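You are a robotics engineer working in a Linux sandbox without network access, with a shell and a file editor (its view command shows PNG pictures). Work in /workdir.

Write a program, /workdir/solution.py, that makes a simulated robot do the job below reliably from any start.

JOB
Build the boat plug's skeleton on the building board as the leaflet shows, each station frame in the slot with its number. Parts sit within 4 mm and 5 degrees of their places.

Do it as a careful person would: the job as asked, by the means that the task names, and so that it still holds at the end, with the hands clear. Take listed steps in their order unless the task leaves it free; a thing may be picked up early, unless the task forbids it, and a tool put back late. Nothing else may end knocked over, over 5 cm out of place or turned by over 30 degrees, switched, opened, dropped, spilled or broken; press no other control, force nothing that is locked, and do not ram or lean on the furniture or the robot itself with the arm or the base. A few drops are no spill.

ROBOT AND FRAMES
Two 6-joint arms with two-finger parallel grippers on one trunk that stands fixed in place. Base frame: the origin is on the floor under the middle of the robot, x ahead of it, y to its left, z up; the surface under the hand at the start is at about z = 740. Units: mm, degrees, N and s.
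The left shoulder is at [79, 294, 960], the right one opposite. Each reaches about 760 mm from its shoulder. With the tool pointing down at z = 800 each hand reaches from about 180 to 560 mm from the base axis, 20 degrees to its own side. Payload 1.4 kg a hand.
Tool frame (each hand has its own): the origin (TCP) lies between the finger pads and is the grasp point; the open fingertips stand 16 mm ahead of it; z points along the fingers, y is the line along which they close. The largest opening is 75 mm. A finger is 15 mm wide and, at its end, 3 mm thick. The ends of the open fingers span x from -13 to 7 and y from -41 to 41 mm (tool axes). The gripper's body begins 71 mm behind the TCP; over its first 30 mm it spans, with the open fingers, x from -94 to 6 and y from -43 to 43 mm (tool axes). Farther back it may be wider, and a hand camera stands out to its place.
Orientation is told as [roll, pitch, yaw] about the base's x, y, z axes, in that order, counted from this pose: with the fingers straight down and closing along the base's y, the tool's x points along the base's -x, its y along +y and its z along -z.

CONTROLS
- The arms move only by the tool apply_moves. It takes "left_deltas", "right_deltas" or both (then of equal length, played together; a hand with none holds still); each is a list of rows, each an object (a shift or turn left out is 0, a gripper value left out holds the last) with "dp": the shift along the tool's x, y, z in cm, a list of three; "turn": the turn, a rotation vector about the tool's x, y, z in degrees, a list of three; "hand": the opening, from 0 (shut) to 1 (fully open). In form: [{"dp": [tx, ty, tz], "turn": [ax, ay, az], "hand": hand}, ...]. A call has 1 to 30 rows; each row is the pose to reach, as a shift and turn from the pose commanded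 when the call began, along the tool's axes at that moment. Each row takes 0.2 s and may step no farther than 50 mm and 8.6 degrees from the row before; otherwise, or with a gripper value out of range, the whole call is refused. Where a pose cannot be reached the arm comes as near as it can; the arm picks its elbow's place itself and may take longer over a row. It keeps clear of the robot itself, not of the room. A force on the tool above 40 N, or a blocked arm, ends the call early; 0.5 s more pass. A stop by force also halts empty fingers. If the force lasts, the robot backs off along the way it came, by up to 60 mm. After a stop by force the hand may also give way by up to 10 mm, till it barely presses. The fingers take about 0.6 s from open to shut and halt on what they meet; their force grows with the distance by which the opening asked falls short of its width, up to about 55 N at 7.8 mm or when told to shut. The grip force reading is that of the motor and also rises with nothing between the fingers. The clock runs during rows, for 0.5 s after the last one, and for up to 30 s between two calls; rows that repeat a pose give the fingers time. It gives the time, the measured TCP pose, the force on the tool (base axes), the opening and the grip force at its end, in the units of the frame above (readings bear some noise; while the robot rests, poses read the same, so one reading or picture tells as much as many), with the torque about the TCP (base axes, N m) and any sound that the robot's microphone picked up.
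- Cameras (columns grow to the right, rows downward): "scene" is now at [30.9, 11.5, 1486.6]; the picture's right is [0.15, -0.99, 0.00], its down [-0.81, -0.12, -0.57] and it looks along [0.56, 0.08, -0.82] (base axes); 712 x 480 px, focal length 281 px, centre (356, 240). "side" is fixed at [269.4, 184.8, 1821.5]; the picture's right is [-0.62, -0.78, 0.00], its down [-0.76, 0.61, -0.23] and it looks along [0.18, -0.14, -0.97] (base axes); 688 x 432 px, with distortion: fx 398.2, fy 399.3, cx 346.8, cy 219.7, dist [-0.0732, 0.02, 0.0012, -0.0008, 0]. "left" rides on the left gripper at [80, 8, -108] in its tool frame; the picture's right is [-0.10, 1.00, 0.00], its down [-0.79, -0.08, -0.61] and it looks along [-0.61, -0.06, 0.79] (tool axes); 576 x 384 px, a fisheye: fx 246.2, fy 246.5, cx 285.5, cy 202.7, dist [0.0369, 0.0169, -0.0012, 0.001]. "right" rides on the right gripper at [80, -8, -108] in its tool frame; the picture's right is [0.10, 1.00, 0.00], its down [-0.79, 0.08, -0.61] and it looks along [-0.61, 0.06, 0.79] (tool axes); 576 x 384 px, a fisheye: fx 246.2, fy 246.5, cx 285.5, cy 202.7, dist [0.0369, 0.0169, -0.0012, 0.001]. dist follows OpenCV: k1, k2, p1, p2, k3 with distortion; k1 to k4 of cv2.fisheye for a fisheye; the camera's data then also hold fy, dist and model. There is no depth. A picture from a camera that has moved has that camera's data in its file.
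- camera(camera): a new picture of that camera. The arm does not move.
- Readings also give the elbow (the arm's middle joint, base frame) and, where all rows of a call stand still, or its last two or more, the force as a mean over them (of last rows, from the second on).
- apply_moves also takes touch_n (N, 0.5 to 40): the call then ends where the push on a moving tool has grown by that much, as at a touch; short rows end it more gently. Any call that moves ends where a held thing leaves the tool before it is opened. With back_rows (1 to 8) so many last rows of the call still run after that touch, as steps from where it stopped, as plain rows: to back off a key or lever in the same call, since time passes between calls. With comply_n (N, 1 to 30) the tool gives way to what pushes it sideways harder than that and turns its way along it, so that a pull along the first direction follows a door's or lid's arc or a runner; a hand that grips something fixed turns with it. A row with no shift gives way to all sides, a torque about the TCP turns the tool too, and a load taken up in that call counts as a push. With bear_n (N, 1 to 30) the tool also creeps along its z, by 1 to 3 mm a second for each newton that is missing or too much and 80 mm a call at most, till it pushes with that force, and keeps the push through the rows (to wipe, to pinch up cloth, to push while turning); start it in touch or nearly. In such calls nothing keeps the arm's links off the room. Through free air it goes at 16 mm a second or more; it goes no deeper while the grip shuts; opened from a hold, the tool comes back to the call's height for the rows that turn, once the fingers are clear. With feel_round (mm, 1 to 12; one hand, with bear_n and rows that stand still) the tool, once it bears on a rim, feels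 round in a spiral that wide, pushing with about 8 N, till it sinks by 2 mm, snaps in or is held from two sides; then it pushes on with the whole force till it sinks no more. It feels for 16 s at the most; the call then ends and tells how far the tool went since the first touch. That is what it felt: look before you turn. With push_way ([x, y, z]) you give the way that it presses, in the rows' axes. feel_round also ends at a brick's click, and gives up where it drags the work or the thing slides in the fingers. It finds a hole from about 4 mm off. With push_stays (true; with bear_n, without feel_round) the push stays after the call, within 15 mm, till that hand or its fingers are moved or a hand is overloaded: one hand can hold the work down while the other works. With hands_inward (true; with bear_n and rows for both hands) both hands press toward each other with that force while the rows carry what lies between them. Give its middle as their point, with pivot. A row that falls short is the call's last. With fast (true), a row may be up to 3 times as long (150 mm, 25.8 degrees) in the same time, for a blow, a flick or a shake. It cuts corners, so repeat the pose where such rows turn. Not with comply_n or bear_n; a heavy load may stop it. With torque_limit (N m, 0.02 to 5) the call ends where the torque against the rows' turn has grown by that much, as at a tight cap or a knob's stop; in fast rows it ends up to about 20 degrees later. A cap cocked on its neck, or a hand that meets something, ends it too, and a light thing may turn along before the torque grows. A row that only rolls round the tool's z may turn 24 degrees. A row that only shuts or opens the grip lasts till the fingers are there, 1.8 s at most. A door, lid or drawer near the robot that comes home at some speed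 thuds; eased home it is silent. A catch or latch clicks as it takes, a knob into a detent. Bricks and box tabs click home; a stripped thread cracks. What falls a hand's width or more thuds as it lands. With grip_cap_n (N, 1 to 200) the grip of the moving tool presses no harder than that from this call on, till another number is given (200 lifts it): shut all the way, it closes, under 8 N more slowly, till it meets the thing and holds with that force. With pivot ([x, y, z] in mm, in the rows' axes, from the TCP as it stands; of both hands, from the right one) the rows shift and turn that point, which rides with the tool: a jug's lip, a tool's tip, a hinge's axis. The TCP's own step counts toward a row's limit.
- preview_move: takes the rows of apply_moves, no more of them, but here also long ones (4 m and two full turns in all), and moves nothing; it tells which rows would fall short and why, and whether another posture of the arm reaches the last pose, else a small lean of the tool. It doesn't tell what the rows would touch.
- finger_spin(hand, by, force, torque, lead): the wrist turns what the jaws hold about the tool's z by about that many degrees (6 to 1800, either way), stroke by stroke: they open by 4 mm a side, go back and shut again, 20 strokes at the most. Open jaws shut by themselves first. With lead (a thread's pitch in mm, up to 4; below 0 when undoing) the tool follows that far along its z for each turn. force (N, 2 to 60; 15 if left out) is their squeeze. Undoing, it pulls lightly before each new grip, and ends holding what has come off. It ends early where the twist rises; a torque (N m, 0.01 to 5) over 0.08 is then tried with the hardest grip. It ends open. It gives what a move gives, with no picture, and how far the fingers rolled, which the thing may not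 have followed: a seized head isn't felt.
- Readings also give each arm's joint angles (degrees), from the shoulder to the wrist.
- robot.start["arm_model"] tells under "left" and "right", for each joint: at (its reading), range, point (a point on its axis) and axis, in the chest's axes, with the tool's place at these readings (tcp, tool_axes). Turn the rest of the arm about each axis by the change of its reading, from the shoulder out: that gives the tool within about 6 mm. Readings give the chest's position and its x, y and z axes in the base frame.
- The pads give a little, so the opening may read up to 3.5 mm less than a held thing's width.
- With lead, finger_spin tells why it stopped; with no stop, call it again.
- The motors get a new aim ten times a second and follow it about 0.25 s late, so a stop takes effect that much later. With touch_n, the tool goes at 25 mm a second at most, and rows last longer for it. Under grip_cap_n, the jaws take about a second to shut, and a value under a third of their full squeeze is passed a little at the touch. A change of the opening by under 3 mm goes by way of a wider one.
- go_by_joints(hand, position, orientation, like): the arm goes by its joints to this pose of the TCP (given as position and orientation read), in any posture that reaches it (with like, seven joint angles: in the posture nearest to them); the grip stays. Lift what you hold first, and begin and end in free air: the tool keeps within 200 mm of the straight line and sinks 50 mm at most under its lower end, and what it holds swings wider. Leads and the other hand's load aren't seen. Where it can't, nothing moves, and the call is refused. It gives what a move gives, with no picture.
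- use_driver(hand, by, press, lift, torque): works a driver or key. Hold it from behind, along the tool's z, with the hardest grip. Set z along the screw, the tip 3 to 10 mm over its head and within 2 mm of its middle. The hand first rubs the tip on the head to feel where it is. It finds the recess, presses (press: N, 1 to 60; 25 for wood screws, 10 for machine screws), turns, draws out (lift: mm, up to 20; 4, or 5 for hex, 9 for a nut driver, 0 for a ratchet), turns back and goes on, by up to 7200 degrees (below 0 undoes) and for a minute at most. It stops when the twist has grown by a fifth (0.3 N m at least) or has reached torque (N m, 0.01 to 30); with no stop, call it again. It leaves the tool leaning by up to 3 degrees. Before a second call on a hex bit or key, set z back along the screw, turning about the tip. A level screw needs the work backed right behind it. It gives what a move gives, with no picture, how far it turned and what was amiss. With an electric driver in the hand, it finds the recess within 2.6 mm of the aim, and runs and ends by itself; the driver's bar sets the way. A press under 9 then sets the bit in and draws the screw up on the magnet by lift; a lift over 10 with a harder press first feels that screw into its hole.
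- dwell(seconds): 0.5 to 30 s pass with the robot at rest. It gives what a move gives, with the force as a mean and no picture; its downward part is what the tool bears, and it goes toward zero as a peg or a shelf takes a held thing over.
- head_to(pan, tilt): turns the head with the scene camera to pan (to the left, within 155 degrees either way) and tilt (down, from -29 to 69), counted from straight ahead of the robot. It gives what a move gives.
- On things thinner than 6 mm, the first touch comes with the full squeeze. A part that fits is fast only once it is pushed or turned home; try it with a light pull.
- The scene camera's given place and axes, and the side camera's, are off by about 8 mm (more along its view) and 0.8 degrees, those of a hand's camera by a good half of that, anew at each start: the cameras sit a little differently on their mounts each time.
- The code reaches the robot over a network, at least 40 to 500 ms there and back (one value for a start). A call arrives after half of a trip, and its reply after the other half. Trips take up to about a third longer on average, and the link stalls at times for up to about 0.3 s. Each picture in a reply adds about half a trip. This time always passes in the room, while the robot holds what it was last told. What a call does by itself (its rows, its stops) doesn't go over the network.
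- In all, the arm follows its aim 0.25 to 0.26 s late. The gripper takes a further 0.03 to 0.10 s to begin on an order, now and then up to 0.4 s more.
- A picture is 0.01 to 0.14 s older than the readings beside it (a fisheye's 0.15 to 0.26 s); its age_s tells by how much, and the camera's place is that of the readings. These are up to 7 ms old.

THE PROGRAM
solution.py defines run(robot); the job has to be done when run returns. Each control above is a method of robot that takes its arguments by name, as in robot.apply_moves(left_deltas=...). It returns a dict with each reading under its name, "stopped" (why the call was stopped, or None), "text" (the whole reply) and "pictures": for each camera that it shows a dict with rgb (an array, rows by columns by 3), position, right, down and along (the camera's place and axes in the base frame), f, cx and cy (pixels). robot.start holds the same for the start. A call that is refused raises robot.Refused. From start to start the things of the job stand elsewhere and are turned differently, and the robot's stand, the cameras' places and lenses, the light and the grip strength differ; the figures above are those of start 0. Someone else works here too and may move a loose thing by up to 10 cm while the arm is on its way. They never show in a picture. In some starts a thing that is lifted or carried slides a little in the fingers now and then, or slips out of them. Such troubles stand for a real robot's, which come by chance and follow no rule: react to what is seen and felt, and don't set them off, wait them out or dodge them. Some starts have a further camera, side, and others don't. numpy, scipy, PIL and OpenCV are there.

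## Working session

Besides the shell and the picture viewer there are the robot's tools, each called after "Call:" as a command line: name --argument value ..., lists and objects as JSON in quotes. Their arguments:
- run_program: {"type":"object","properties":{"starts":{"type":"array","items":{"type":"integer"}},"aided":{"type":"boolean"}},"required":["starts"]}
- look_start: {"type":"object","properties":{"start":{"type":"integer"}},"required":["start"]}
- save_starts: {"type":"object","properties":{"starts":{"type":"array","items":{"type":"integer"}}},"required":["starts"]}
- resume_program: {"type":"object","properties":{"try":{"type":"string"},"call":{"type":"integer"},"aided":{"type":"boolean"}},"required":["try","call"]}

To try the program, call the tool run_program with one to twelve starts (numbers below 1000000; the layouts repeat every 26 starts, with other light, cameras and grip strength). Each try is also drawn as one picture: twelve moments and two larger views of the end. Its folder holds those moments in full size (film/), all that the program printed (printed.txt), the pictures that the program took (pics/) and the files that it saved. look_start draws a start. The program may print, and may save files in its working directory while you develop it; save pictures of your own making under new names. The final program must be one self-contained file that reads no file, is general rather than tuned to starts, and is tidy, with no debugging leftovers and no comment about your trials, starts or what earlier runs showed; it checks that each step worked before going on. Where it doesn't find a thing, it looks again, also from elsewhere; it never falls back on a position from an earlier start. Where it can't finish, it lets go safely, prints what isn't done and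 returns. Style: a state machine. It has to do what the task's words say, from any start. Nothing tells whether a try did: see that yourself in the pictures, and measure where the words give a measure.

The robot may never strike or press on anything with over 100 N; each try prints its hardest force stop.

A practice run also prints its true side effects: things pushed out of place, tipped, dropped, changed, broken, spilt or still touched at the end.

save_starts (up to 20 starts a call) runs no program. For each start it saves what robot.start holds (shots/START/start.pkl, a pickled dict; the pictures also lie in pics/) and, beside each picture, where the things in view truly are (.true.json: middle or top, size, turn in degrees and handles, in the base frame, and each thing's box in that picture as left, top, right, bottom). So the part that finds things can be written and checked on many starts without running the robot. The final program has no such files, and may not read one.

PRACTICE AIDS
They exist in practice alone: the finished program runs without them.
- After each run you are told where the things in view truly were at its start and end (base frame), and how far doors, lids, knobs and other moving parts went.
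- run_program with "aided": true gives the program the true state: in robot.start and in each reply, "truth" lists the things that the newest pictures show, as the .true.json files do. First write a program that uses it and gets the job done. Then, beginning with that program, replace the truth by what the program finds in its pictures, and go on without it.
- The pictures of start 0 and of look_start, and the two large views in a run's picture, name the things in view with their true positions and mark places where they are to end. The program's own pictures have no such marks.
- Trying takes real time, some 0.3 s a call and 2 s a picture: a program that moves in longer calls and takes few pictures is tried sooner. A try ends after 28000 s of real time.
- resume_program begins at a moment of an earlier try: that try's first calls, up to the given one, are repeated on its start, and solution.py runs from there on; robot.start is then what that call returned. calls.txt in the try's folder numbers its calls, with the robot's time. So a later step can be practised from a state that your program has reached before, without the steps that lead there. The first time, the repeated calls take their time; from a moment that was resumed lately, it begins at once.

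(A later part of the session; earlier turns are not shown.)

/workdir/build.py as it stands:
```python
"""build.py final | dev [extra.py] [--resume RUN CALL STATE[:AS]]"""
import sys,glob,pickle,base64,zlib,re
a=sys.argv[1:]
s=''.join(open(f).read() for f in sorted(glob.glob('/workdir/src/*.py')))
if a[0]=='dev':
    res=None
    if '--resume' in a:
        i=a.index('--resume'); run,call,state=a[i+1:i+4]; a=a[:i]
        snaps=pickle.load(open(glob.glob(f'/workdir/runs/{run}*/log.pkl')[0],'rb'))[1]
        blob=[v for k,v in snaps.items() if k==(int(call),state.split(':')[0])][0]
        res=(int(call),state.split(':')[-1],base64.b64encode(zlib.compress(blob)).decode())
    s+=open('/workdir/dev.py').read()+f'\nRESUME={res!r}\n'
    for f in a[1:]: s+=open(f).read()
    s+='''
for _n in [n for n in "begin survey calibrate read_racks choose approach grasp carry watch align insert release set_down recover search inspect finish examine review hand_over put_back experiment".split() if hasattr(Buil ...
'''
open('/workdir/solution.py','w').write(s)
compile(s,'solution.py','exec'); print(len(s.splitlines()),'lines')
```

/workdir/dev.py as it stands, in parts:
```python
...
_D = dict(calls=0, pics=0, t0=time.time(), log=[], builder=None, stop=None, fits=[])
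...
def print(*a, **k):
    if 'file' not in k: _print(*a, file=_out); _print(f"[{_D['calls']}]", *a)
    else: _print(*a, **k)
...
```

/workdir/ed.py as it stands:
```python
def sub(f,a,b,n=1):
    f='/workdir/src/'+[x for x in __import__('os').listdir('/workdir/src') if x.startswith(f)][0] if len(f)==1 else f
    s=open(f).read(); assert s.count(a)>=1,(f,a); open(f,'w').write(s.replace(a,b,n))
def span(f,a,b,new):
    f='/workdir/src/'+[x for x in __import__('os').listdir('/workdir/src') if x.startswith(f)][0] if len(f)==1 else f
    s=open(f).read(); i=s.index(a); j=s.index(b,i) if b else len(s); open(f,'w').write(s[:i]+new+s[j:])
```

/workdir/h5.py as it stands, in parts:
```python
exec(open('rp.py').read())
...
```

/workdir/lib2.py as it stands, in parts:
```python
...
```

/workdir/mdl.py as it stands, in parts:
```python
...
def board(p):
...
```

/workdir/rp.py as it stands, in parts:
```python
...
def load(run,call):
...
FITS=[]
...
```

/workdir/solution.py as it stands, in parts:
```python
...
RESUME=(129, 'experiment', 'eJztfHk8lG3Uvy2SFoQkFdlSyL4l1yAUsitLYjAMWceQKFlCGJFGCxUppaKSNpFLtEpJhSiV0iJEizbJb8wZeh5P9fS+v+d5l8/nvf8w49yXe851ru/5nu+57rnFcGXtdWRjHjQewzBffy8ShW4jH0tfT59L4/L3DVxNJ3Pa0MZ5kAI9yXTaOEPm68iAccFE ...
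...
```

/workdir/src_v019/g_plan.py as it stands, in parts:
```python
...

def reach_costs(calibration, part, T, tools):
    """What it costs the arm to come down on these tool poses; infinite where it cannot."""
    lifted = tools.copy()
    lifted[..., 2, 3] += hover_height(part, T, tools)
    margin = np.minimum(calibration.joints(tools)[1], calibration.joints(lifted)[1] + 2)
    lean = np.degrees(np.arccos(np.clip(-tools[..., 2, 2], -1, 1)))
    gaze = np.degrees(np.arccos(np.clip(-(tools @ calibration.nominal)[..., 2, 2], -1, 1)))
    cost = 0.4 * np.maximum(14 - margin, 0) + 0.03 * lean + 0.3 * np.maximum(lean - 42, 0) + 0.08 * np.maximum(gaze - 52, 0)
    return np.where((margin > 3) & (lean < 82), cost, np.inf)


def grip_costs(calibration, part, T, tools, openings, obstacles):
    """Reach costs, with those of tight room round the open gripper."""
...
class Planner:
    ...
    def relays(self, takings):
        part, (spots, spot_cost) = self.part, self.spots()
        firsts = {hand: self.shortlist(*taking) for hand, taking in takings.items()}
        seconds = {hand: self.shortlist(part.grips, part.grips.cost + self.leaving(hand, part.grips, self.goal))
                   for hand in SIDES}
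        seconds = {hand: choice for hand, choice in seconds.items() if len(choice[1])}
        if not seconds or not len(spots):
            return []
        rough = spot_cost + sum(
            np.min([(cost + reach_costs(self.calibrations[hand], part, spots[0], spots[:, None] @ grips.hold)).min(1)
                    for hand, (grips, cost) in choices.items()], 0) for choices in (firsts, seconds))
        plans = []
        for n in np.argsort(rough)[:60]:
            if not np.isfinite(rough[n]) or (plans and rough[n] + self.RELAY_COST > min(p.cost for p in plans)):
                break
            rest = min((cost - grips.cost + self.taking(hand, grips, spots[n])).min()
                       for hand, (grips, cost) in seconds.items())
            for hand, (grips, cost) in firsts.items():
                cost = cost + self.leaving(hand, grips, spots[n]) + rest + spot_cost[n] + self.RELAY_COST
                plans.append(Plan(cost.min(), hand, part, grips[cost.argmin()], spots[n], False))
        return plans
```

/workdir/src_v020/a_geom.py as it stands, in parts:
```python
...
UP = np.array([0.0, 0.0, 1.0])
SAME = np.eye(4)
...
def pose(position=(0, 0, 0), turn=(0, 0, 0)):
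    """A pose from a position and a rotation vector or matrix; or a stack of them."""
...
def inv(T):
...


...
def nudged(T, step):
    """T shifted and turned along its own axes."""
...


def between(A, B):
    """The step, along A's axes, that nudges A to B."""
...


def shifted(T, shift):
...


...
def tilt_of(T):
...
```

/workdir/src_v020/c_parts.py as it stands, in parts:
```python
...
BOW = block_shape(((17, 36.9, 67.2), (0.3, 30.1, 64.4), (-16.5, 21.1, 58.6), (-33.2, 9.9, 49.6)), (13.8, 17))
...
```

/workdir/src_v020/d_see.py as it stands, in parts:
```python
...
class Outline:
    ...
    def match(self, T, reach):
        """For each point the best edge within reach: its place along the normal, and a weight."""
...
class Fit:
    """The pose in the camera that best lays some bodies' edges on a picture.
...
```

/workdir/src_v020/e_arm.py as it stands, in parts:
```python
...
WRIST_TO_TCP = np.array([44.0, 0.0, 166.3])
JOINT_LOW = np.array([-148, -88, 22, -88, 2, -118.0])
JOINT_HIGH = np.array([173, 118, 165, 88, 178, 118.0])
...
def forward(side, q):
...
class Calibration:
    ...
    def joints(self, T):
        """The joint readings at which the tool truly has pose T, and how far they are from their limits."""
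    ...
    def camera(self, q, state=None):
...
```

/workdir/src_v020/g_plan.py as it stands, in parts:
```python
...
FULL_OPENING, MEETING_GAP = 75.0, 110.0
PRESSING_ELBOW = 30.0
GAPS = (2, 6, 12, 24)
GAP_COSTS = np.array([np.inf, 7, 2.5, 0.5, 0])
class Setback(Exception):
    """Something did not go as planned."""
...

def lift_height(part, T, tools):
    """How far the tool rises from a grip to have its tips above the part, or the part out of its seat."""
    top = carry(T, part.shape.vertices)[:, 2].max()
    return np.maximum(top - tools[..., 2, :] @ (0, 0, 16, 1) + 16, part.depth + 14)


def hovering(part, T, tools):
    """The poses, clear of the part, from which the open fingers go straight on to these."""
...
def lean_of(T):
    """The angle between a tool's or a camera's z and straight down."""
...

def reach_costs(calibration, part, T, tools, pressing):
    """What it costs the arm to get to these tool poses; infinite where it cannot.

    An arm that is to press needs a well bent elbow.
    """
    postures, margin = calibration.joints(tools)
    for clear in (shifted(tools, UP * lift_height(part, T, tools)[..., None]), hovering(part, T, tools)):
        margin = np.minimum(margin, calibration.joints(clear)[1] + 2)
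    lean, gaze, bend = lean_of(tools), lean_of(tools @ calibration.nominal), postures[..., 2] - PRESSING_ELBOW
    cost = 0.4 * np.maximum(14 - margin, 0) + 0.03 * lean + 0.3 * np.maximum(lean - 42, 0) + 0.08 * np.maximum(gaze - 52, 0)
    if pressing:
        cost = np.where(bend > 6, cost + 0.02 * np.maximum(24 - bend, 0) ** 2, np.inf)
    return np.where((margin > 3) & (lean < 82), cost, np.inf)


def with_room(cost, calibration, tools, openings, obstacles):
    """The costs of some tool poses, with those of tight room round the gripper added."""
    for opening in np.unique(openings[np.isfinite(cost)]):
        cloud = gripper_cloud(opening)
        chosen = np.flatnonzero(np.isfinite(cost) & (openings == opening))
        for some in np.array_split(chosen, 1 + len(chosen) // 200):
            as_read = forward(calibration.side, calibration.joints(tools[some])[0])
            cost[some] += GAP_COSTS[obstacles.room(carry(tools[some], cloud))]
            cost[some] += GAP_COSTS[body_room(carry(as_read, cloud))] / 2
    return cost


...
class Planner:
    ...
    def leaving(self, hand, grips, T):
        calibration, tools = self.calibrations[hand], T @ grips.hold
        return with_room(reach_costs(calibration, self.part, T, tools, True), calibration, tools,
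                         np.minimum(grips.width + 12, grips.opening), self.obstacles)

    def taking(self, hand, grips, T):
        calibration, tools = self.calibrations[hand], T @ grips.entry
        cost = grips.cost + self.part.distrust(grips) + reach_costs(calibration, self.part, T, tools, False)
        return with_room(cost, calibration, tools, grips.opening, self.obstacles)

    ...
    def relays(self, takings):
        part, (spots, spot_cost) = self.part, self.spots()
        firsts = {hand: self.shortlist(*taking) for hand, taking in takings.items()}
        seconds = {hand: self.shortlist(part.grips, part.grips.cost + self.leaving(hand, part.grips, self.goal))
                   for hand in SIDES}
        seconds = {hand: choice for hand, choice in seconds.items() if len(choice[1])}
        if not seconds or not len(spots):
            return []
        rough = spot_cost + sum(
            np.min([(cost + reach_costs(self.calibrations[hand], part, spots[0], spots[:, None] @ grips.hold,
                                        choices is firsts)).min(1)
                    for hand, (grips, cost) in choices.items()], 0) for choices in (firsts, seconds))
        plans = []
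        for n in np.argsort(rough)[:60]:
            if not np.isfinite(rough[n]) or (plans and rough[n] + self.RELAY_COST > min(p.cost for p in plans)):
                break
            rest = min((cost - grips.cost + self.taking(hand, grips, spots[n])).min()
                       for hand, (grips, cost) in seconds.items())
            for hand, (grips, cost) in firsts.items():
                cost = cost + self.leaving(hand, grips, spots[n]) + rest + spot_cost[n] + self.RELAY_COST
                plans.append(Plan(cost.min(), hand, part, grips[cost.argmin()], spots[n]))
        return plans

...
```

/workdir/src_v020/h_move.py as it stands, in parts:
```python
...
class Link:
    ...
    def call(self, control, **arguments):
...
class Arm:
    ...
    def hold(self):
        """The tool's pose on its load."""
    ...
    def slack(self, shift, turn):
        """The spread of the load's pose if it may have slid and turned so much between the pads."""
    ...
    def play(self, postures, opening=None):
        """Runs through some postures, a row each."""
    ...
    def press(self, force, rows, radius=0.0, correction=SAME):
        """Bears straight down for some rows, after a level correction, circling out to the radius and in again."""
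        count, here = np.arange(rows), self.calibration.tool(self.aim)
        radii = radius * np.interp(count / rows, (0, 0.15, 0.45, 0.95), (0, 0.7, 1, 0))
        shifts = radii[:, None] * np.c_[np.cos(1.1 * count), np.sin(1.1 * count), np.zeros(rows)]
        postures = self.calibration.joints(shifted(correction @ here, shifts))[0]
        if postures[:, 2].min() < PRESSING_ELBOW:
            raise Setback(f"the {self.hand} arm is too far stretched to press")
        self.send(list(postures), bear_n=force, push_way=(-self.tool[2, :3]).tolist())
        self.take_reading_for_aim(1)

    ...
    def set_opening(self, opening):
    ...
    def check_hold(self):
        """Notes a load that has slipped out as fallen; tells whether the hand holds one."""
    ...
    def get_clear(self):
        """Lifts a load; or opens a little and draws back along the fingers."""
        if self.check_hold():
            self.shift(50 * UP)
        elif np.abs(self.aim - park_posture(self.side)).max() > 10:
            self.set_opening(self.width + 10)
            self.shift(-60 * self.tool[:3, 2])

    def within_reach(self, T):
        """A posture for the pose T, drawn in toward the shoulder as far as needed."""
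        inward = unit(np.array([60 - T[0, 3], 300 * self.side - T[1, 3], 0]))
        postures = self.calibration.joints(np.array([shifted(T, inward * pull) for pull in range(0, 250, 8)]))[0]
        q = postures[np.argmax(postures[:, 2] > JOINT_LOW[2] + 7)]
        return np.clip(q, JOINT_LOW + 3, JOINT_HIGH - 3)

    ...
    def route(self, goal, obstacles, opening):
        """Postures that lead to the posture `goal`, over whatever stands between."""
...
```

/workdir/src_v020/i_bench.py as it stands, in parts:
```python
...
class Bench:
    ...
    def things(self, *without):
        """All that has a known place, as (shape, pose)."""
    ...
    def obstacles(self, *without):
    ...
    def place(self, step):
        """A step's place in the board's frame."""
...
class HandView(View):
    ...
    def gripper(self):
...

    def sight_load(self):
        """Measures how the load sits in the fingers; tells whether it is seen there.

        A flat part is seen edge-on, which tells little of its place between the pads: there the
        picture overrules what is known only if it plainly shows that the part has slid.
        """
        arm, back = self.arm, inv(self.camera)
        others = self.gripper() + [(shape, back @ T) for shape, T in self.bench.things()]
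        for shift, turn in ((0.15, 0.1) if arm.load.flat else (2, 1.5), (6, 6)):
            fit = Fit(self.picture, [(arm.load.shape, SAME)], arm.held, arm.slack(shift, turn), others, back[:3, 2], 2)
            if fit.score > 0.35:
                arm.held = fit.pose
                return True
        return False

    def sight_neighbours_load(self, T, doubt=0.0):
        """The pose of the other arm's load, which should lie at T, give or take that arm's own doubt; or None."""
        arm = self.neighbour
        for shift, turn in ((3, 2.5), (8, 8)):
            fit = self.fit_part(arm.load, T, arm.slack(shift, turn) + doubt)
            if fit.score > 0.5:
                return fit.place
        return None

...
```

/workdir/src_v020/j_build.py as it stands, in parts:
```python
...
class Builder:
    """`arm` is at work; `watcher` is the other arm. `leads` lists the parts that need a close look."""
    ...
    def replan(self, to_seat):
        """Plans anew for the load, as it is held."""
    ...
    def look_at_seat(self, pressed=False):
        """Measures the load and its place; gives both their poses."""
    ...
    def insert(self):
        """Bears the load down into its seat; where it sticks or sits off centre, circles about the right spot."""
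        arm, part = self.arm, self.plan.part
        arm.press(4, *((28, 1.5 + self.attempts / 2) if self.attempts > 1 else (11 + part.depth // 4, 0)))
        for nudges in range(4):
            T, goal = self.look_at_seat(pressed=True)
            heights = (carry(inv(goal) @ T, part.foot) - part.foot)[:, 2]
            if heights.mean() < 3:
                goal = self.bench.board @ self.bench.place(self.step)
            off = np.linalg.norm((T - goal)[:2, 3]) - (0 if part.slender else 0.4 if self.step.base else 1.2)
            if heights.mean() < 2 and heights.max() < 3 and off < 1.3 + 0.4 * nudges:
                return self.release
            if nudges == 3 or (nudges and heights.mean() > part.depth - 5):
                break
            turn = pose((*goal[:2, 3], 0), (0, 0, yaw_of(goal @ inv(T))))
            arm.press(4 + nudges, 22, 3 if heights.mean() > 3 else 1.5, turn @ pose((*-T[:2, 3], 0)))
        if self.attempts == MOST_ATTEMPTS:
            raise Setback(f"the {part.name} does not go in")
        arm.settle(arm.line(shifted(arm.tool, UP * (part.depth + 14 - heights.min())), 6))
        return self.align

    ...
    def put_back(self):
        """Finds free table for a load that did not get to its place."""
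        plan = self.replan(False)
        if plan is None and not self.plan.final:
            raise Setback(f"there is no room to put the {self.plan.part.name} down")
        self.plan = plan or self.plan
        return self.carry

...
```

View /workdir/start0/pics/000_scene.png

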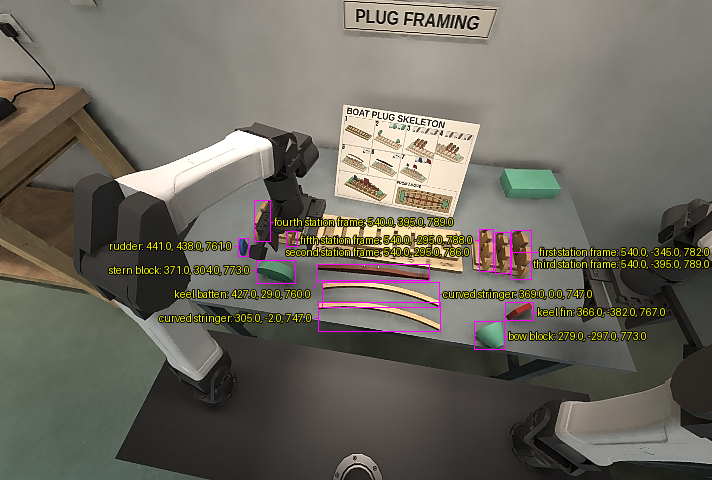

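```bash
cd /workdir; cat ed.py; cat > e1.py <<'E'
from ed import *
sub('e','JOINT_LOW = np.array([-148, -88, 22,','JOINT_LOW = np.array([-148, -88, 33,')
sub('g','PRESSING_ELBOW = 30.0\n','')
span('g','def reach_costs(','def with_room','''def reach_costs(calibration, part, T, tools):
    """What it costs the arm to get to these tool poses; infinite where it cannot."""
    postures, margin = calibration.joints(tools)
    for clear in (shifted(tools, UP * lift_height(part, T, tools)[..., None]), hovering(part, T, tools)):
        margin = np.minimum(margin, calibration.joints(clear)[1] + 2)
    lean, gaze = lean_of(tools), lean_of(tools @ calibration.nominal)
    cost = 0.4 * np.maximum(14 - margin, 0) + 0.03 * lean + 0.3 * np.maximum(lean - 42, 0) + 0.08 * np.maximum(gaze - 52, 0)
    cost += 0.02 * np.maximum(54 - postures[..., 2], 0) ** 2
    return np.where((margin > 3) & (lean < 82), cost, np.inf)


''')
sub('g','T, tools, True), calibration','T, tools), calibration')
sub('g','T, tools, False)\n','T, tools)\n')
sub('g','''spots[:, None] @ grips.hold,
                                        choices is firsts)).min(1)''','spots[:, None] @ grips.hold)).min(1)')
sub('h','< PRESSING_ELBOW:','< JOINT_LOW[2]:')
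sub('h','JOINT_LOW[2] + 7)]','JOINT_LOW[2] + 5)]')
span('i','    def sight_load(self):','    def sight_neighbours_load','''    def fit_load(self, held, spread):
        back = inv(self.camera)
        others = self.gripper() + [(shape, back @ T) for shape, T in self.bench.things()]
        return Fit(self.picture, [(self.arm.load.shape, SAME)], held, spread, others, back[:3, 2], 2)

    def sight_load(self):
        """Measures how the load sits in the fingers; tells whether it is seen there.

        A flat part is seen edge-on, which tells little of its place between the pads: there the
        picture overrules what is known only if it plainly shows that the part has slid.
        """
        arm = self.arm
        for shift, turn in ((0.15, 0.1) if arm.load.flat else (2, 1.5), (6, 6)):
            fit = self.fit_load(arm.held, arm.slack(shift, turn))
            if fit.score > 0.35:
                arm.held = fit.pose
                return True
        return False

    def sight_cocked_load(self):
        """Measures a thick part that was taken askew; tells whether it has failed to turn square to the pads."""
        arm = self.arm
        askew = between(SAME, arm.grip.hold @ inv(arm.grip.entry))
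        if arm.load.flat or np.abs(askew).max() < 1:
            return False
        spread = arm.slack(2, 1.5) + np.outer(askew, askew) / 25
        fits = [self.fit_load(nudged(arm.held, share * askew), spread) for share in (0, 0.5, 1)]
        arm.held = max(fits, key=lambda f: f.score).pose
        return abs(arm.hold[:3, 1] @ arm.grip.hold[:3, 1]) < math.cos(math.radians(3))

''')
sub('j','''        self.check_hold()
        self.view().sight_load()
        return self.carry

    def carry''','''        self.check_hold()
        view = self.view()
        if view.sight_cocked_load():
            return self.put_back
        view.sight_load()
        return self.carry

    def carry''')
sub('j','''        for nudges in range(4):
            T, goal = self.look_at_seat(pressed=True)
            heights = (carry(inv(goal) @ T, part.foot) - part.foot)[:, 2]
            if heights.mean() < 3:
                goal = self.bench.board @ self.bench.place(self.step)
''','''        lag = np.zeros(2)
        for nudges in range(4):
            T, goal = self.look_at_seat(pressed=True)
            heights = (carry(inv(goal) @ T, part.foot) - part.foot)[:, 2]
            if heights.mean() < 3:
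                goal = self.bench.board @ self.bench.place(self.step)
                lag += 0.6 * (goal - T)[:2, 3]
''')
sub('j','turn = pose((*goal[:2, 3], 0),','turn = pose((*goal[:2, 3] + lag, 0),')
sub('j','"""Finds free table for a load that did not get to its place."""','"""Finds free table for a load that cannot go to its place as it is held."""')
E
python3 e1.py; cat > h8.py <<'E'
exec(open('rp.py').read())
b,v=view('020_start3',44)
FITS.clear(); print(v.sight_cocked_load(),[(round(f.score,2),f.count) for f in FITS]); T=v.camera@b.arm.held; print(tilt_of(T),carry(T,BOW.middle)-b.bench.board[:3,3],[t for t in b.link.e['truth'] if 'bow' in t['name']])
print(b.replan(False))
E
python3 h8.py | cut -c1-300 | head -5; (python3 h5.py 019_start1 019_start3 019_start0 019_start15 020_start17 > v/o1.txt 2>&1 &
python3 h5.py 020_start18 018_start12 019_start14 019_start10 > v/o2.txt 2>&1; wait); cat v/o1.txt v/o2.txt
```

```text
def sub(f,a,b,n=1):
    f='/workdir/src/'+[x for x in __import__('os').listdir('/workdir/src') if x.startswith(f)][0] if len(f)==1 else f
    s=open(f).read(); assert s.count(a)>=1,(f,a); open(f,'w').write(s.replace(a,b,n))
def span(f,a,b,new):
    f='/workdir/src/'+[x for x in __import__('os').listdir('/workdir/src') if x.startswith(f)][0] if len(f)==1 else f
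    s=open(f).read(); i=s.index(a); j=s.index(b,i) if b else len(s); open(f,'w').write(s[:i]+new+s[j:])
True [(0.87, 139), (0.88, 145), (0.89, 149)]
1.2902382058252775 [-225.21 -336.96   79.48] [{'name': 'bow block', 'centre': [218.0, -339.0, 819.0], 'size': [50.0, 74.0, 67.0], 'yaw': -169.0, 'tilt': 1, 'foot_top_z': [785.0, 853.0]}]
Plan(cost=np.float64(15.413754783353992), hand='right', part=<lib2.Part object at 0x7ff1b0965fd0>, grip=Grips(entry=array([[-1.  ,  0.  ,  0.  ,  0.  ],
       [ 0.  ,  0.97, -0.24, -5.92],
       [ 0.  , -0.24, -0.97, 51.73],
019_start1 551 9 bow:1>3/74 ste:16R>16R/127 ste:1>2/52 f1:29R>28R/122 f1:11>14/100 f2:5>5/57 f3:10>12/62 f4:12>12/65 f5:3>4/53 f5:5>4/53 f6:23R>24R/123 f6:7>7/83 str:21>22/53 str:13>15/64 kee:13>15/57 rud:27>37/62 fin:19R>19R/55 fin:5>15/51
019_start3 431 1 bow:11>14/82 bow:20>16/65 bow:19>16/65 bow:19>15/65 bow:22>16/65
019_start0 546 2 bow:1>3/52 ste:1>1/54 f1:29R>28R/127 f1:11>14/100 f2:5>5/58 f3:9>10/63 f3:25R>25R/58 f3:27R>25R/58
019_start15 558 5 bow:15R>16R/133 bow:1>2/65 ste:16R>17R/119 ste:2>3/69 f1:20>20/55 f2:7>7/66 f3:5>5/66 f4:12>17/51 f5:2>3/72 f6:20R>20R/126 f6:5>5/79 str:18>19/52 str:16>16/73 kee:8>8/58 rud:4>4/57 fin:2>2/61
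020_start17 485 3 bow:1>1/64 ste:0>0/70 f1:20>22/49 f2:3>4/70 f2:3>3/86 f3:3>5/69 f4:5>5/58 f5:2>2/64 f6:14>15/50 str:14>14/53 str:13>13/96 kee:10>10/62 rud:6>6/70 fin:5>5/59
020_start18 544 6 bow:2>2/59 ste:1>1/60 f1:24R>27R/130 f1:7>11/94 f2:5>5/63 f3:6>9/68 f4:9>11/52 f5:5>5/61 f6:23R>26R/53 f6:4>7/48 f6:7>7/55 str:20>20/55 str:14>16/63 kee:12>12/54 rud:5>5/56 fin:6>6/52
018_start12 539 3 bow:1>2/65 ste:2>3/69 f1:20>20/57 f2:7>7/66 f3:5>5/67 f4:12>17/52 f5:2>3/72 f6:20R>20R/128 f6:5>7/95 str:19>20/56 str:15>15/65 kee:14>14/61 rud:7>9/58 fin:4>4/59
019_start14 560 6 bow:1>2/63 bow:4>2/63 ste:5>5/56 f1:13>15/49 f2:10>10/58 f3:3>3/57 f4:21R>22R/106 f4:3>7/86 f5:2>2/55 f6:21R>22R/108 f6:5>5/81 str:18>19/54 str:15>15/75 kee:20>20/58 rud:7>20R/106 rud:9>6/53 rud:13>8/54 fin:2>2/60
019_start10 545 5 bow:1>2/65 ste:15R>16R/130 ste:1>2/52 f1:19>19/56 f2:5>7/71 f3:5>5/67 f4:16>16/56 f5:2>3/72 f6:20R>20R/133 f6:5>7/95 str:18>20/56 str:11>11/60 kee:11>11/59 rud:5>5/72 fin:4>4/62
```

```bash
cd /workdir; cat > h9.py <<'E'
exec(open('rp.py').read())
import re
for d in sorted(glob.glob('runs/01[789]*')+glob.glob('runs/02[04-9]*')+glob.glob('runs/03*')):
    try: txt=open(d+'/dev.txt').read()
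    except: continue
    if 'left the tool' not in txt and 'slipped' not in txt: continue
    log,snaps=pickle.load(open(d+'/log.pkl','rb')); L=txt.splitlines()
    for n,l in enumerate(L):
        if l.startswith('Setback') and ('left the tool' in l or 'slipped' in l):
            prev=[x for x in L[:n] if x.startswith('[')][-1]; c=int(re.match(r'\[(\d+)',prev)[1]); name=' '.join(prev.split()[3:-2])
            key={'frame 1':'first','frame 2':'second','frame 3':'third','frame 4':'fourth','frame 5':'fifth','frame 6':'sixth'}.get(name,name.split()[-1] if 'block' not in name else name)
            a=[t for e in log if e['call']<=c and e['truth'] for t in e['truth'] if key in t['name']][-1:]
            z=[t for e in log if e['call']>c and e['truth'] for t in e['truth'] if key in t['name']][:1]
            print(d[5:],prev.split()[2],name,l[9:30],[(t['centre'],t['tilt']) for t in a+z])
E
python3 h9.py
```

```text
019_start0 carry frame 3 the right arm stopped [([541.0, -394.0, 847.0], 1), ([608.0, -226.0, 770.0], 68)]
019_start13 grasp keel batten the right arm stopped [([371.0, -67.0, 760.0], 0), ([371.0, -68.0, 760.0], 0)]
019_start3 grasp bow block the right arm stopped [([218.0, -337.0, 773.0], 0), ([212.0, -340.0, 773.0], 0)]
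020_start3 carry stern block stopped in row 15 (le [([279.0, 439.0, 817.0], 1), ([272.0, 367.0, 773.0], 0)]
020_start3 carry fin stopped in row 12 (ri [([281.0, -445.0, 810.0], 0), ([309.0, -396.0, 767.0], 0)]
```

```bash
cd /workdir; cat > xd.py <<'E'

MOST_SETBACKS = 8
_carry = Builder.carry
def _dropping_carry(self):
    if 'drops' not in _D:
        rng = _D['rng'] = np.random.default_rng(int(abs(sum(self.bench.board[:2, 3])) * 1000) + SEED)
        _D['drops'] = [] if RESUME else list(rng.choice(DROPPABLE, DROP_COUNT, replace=False))
        print('DROPS', _D['drops'])
    plan, arm = self.plan, self.arm
    if plan.part.name in _D['drops']:
        _D['drops'].remove(plan.part.name)
        posture = arm.calibration.joints(shifted(plan.target, UP * (plan.part.depth + 12)) @ arm.hold)[0]
        P = arm.route(posture, self.bench.obstacles(), None)
        k = max(1, int(_D['rng'].uniform(0.2, 0.85) * len(P)))
        if k > 8: arm.play(P[:k - 8])
        P = P[max(k - 8, 0):k + 2]; k = min(k, 8)
        steps = [between(forward(arm.side, arm.aim), T) for T in forward(arm.side, np.array(P))]
        rows = [{"dp": (s[:3] / 10).tolist(), "turn": s[3:].tolist()} for s in steps]
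        rows[k - 1]['hand'] = min(1., (arm.width + 6) / 75)
        self.link.call('apply_moves', **{arm.hand + '_deltas': rows}); arm.aim = P[-1]
        arm.set_opening(0)
        raise Setback(f'DROPPED {plan.part.name} left the tool')
    return _carry(self)
Builder.carry = _dropping_carry
E
cat > xd1.py <<'E'
SEED, DROP_COUNT = 0, 3
DROPPABLE = ['bow block', 'stern block', 'frame 1', 'frame 2', 'frame 3', 'frame 4', 'frame 5', 'frame 6', 'stringer', 'keel batten', 'rudder', 'fin']
E
python3 build.py dev xd.py xd1.py
```

```text
2522 lines
```

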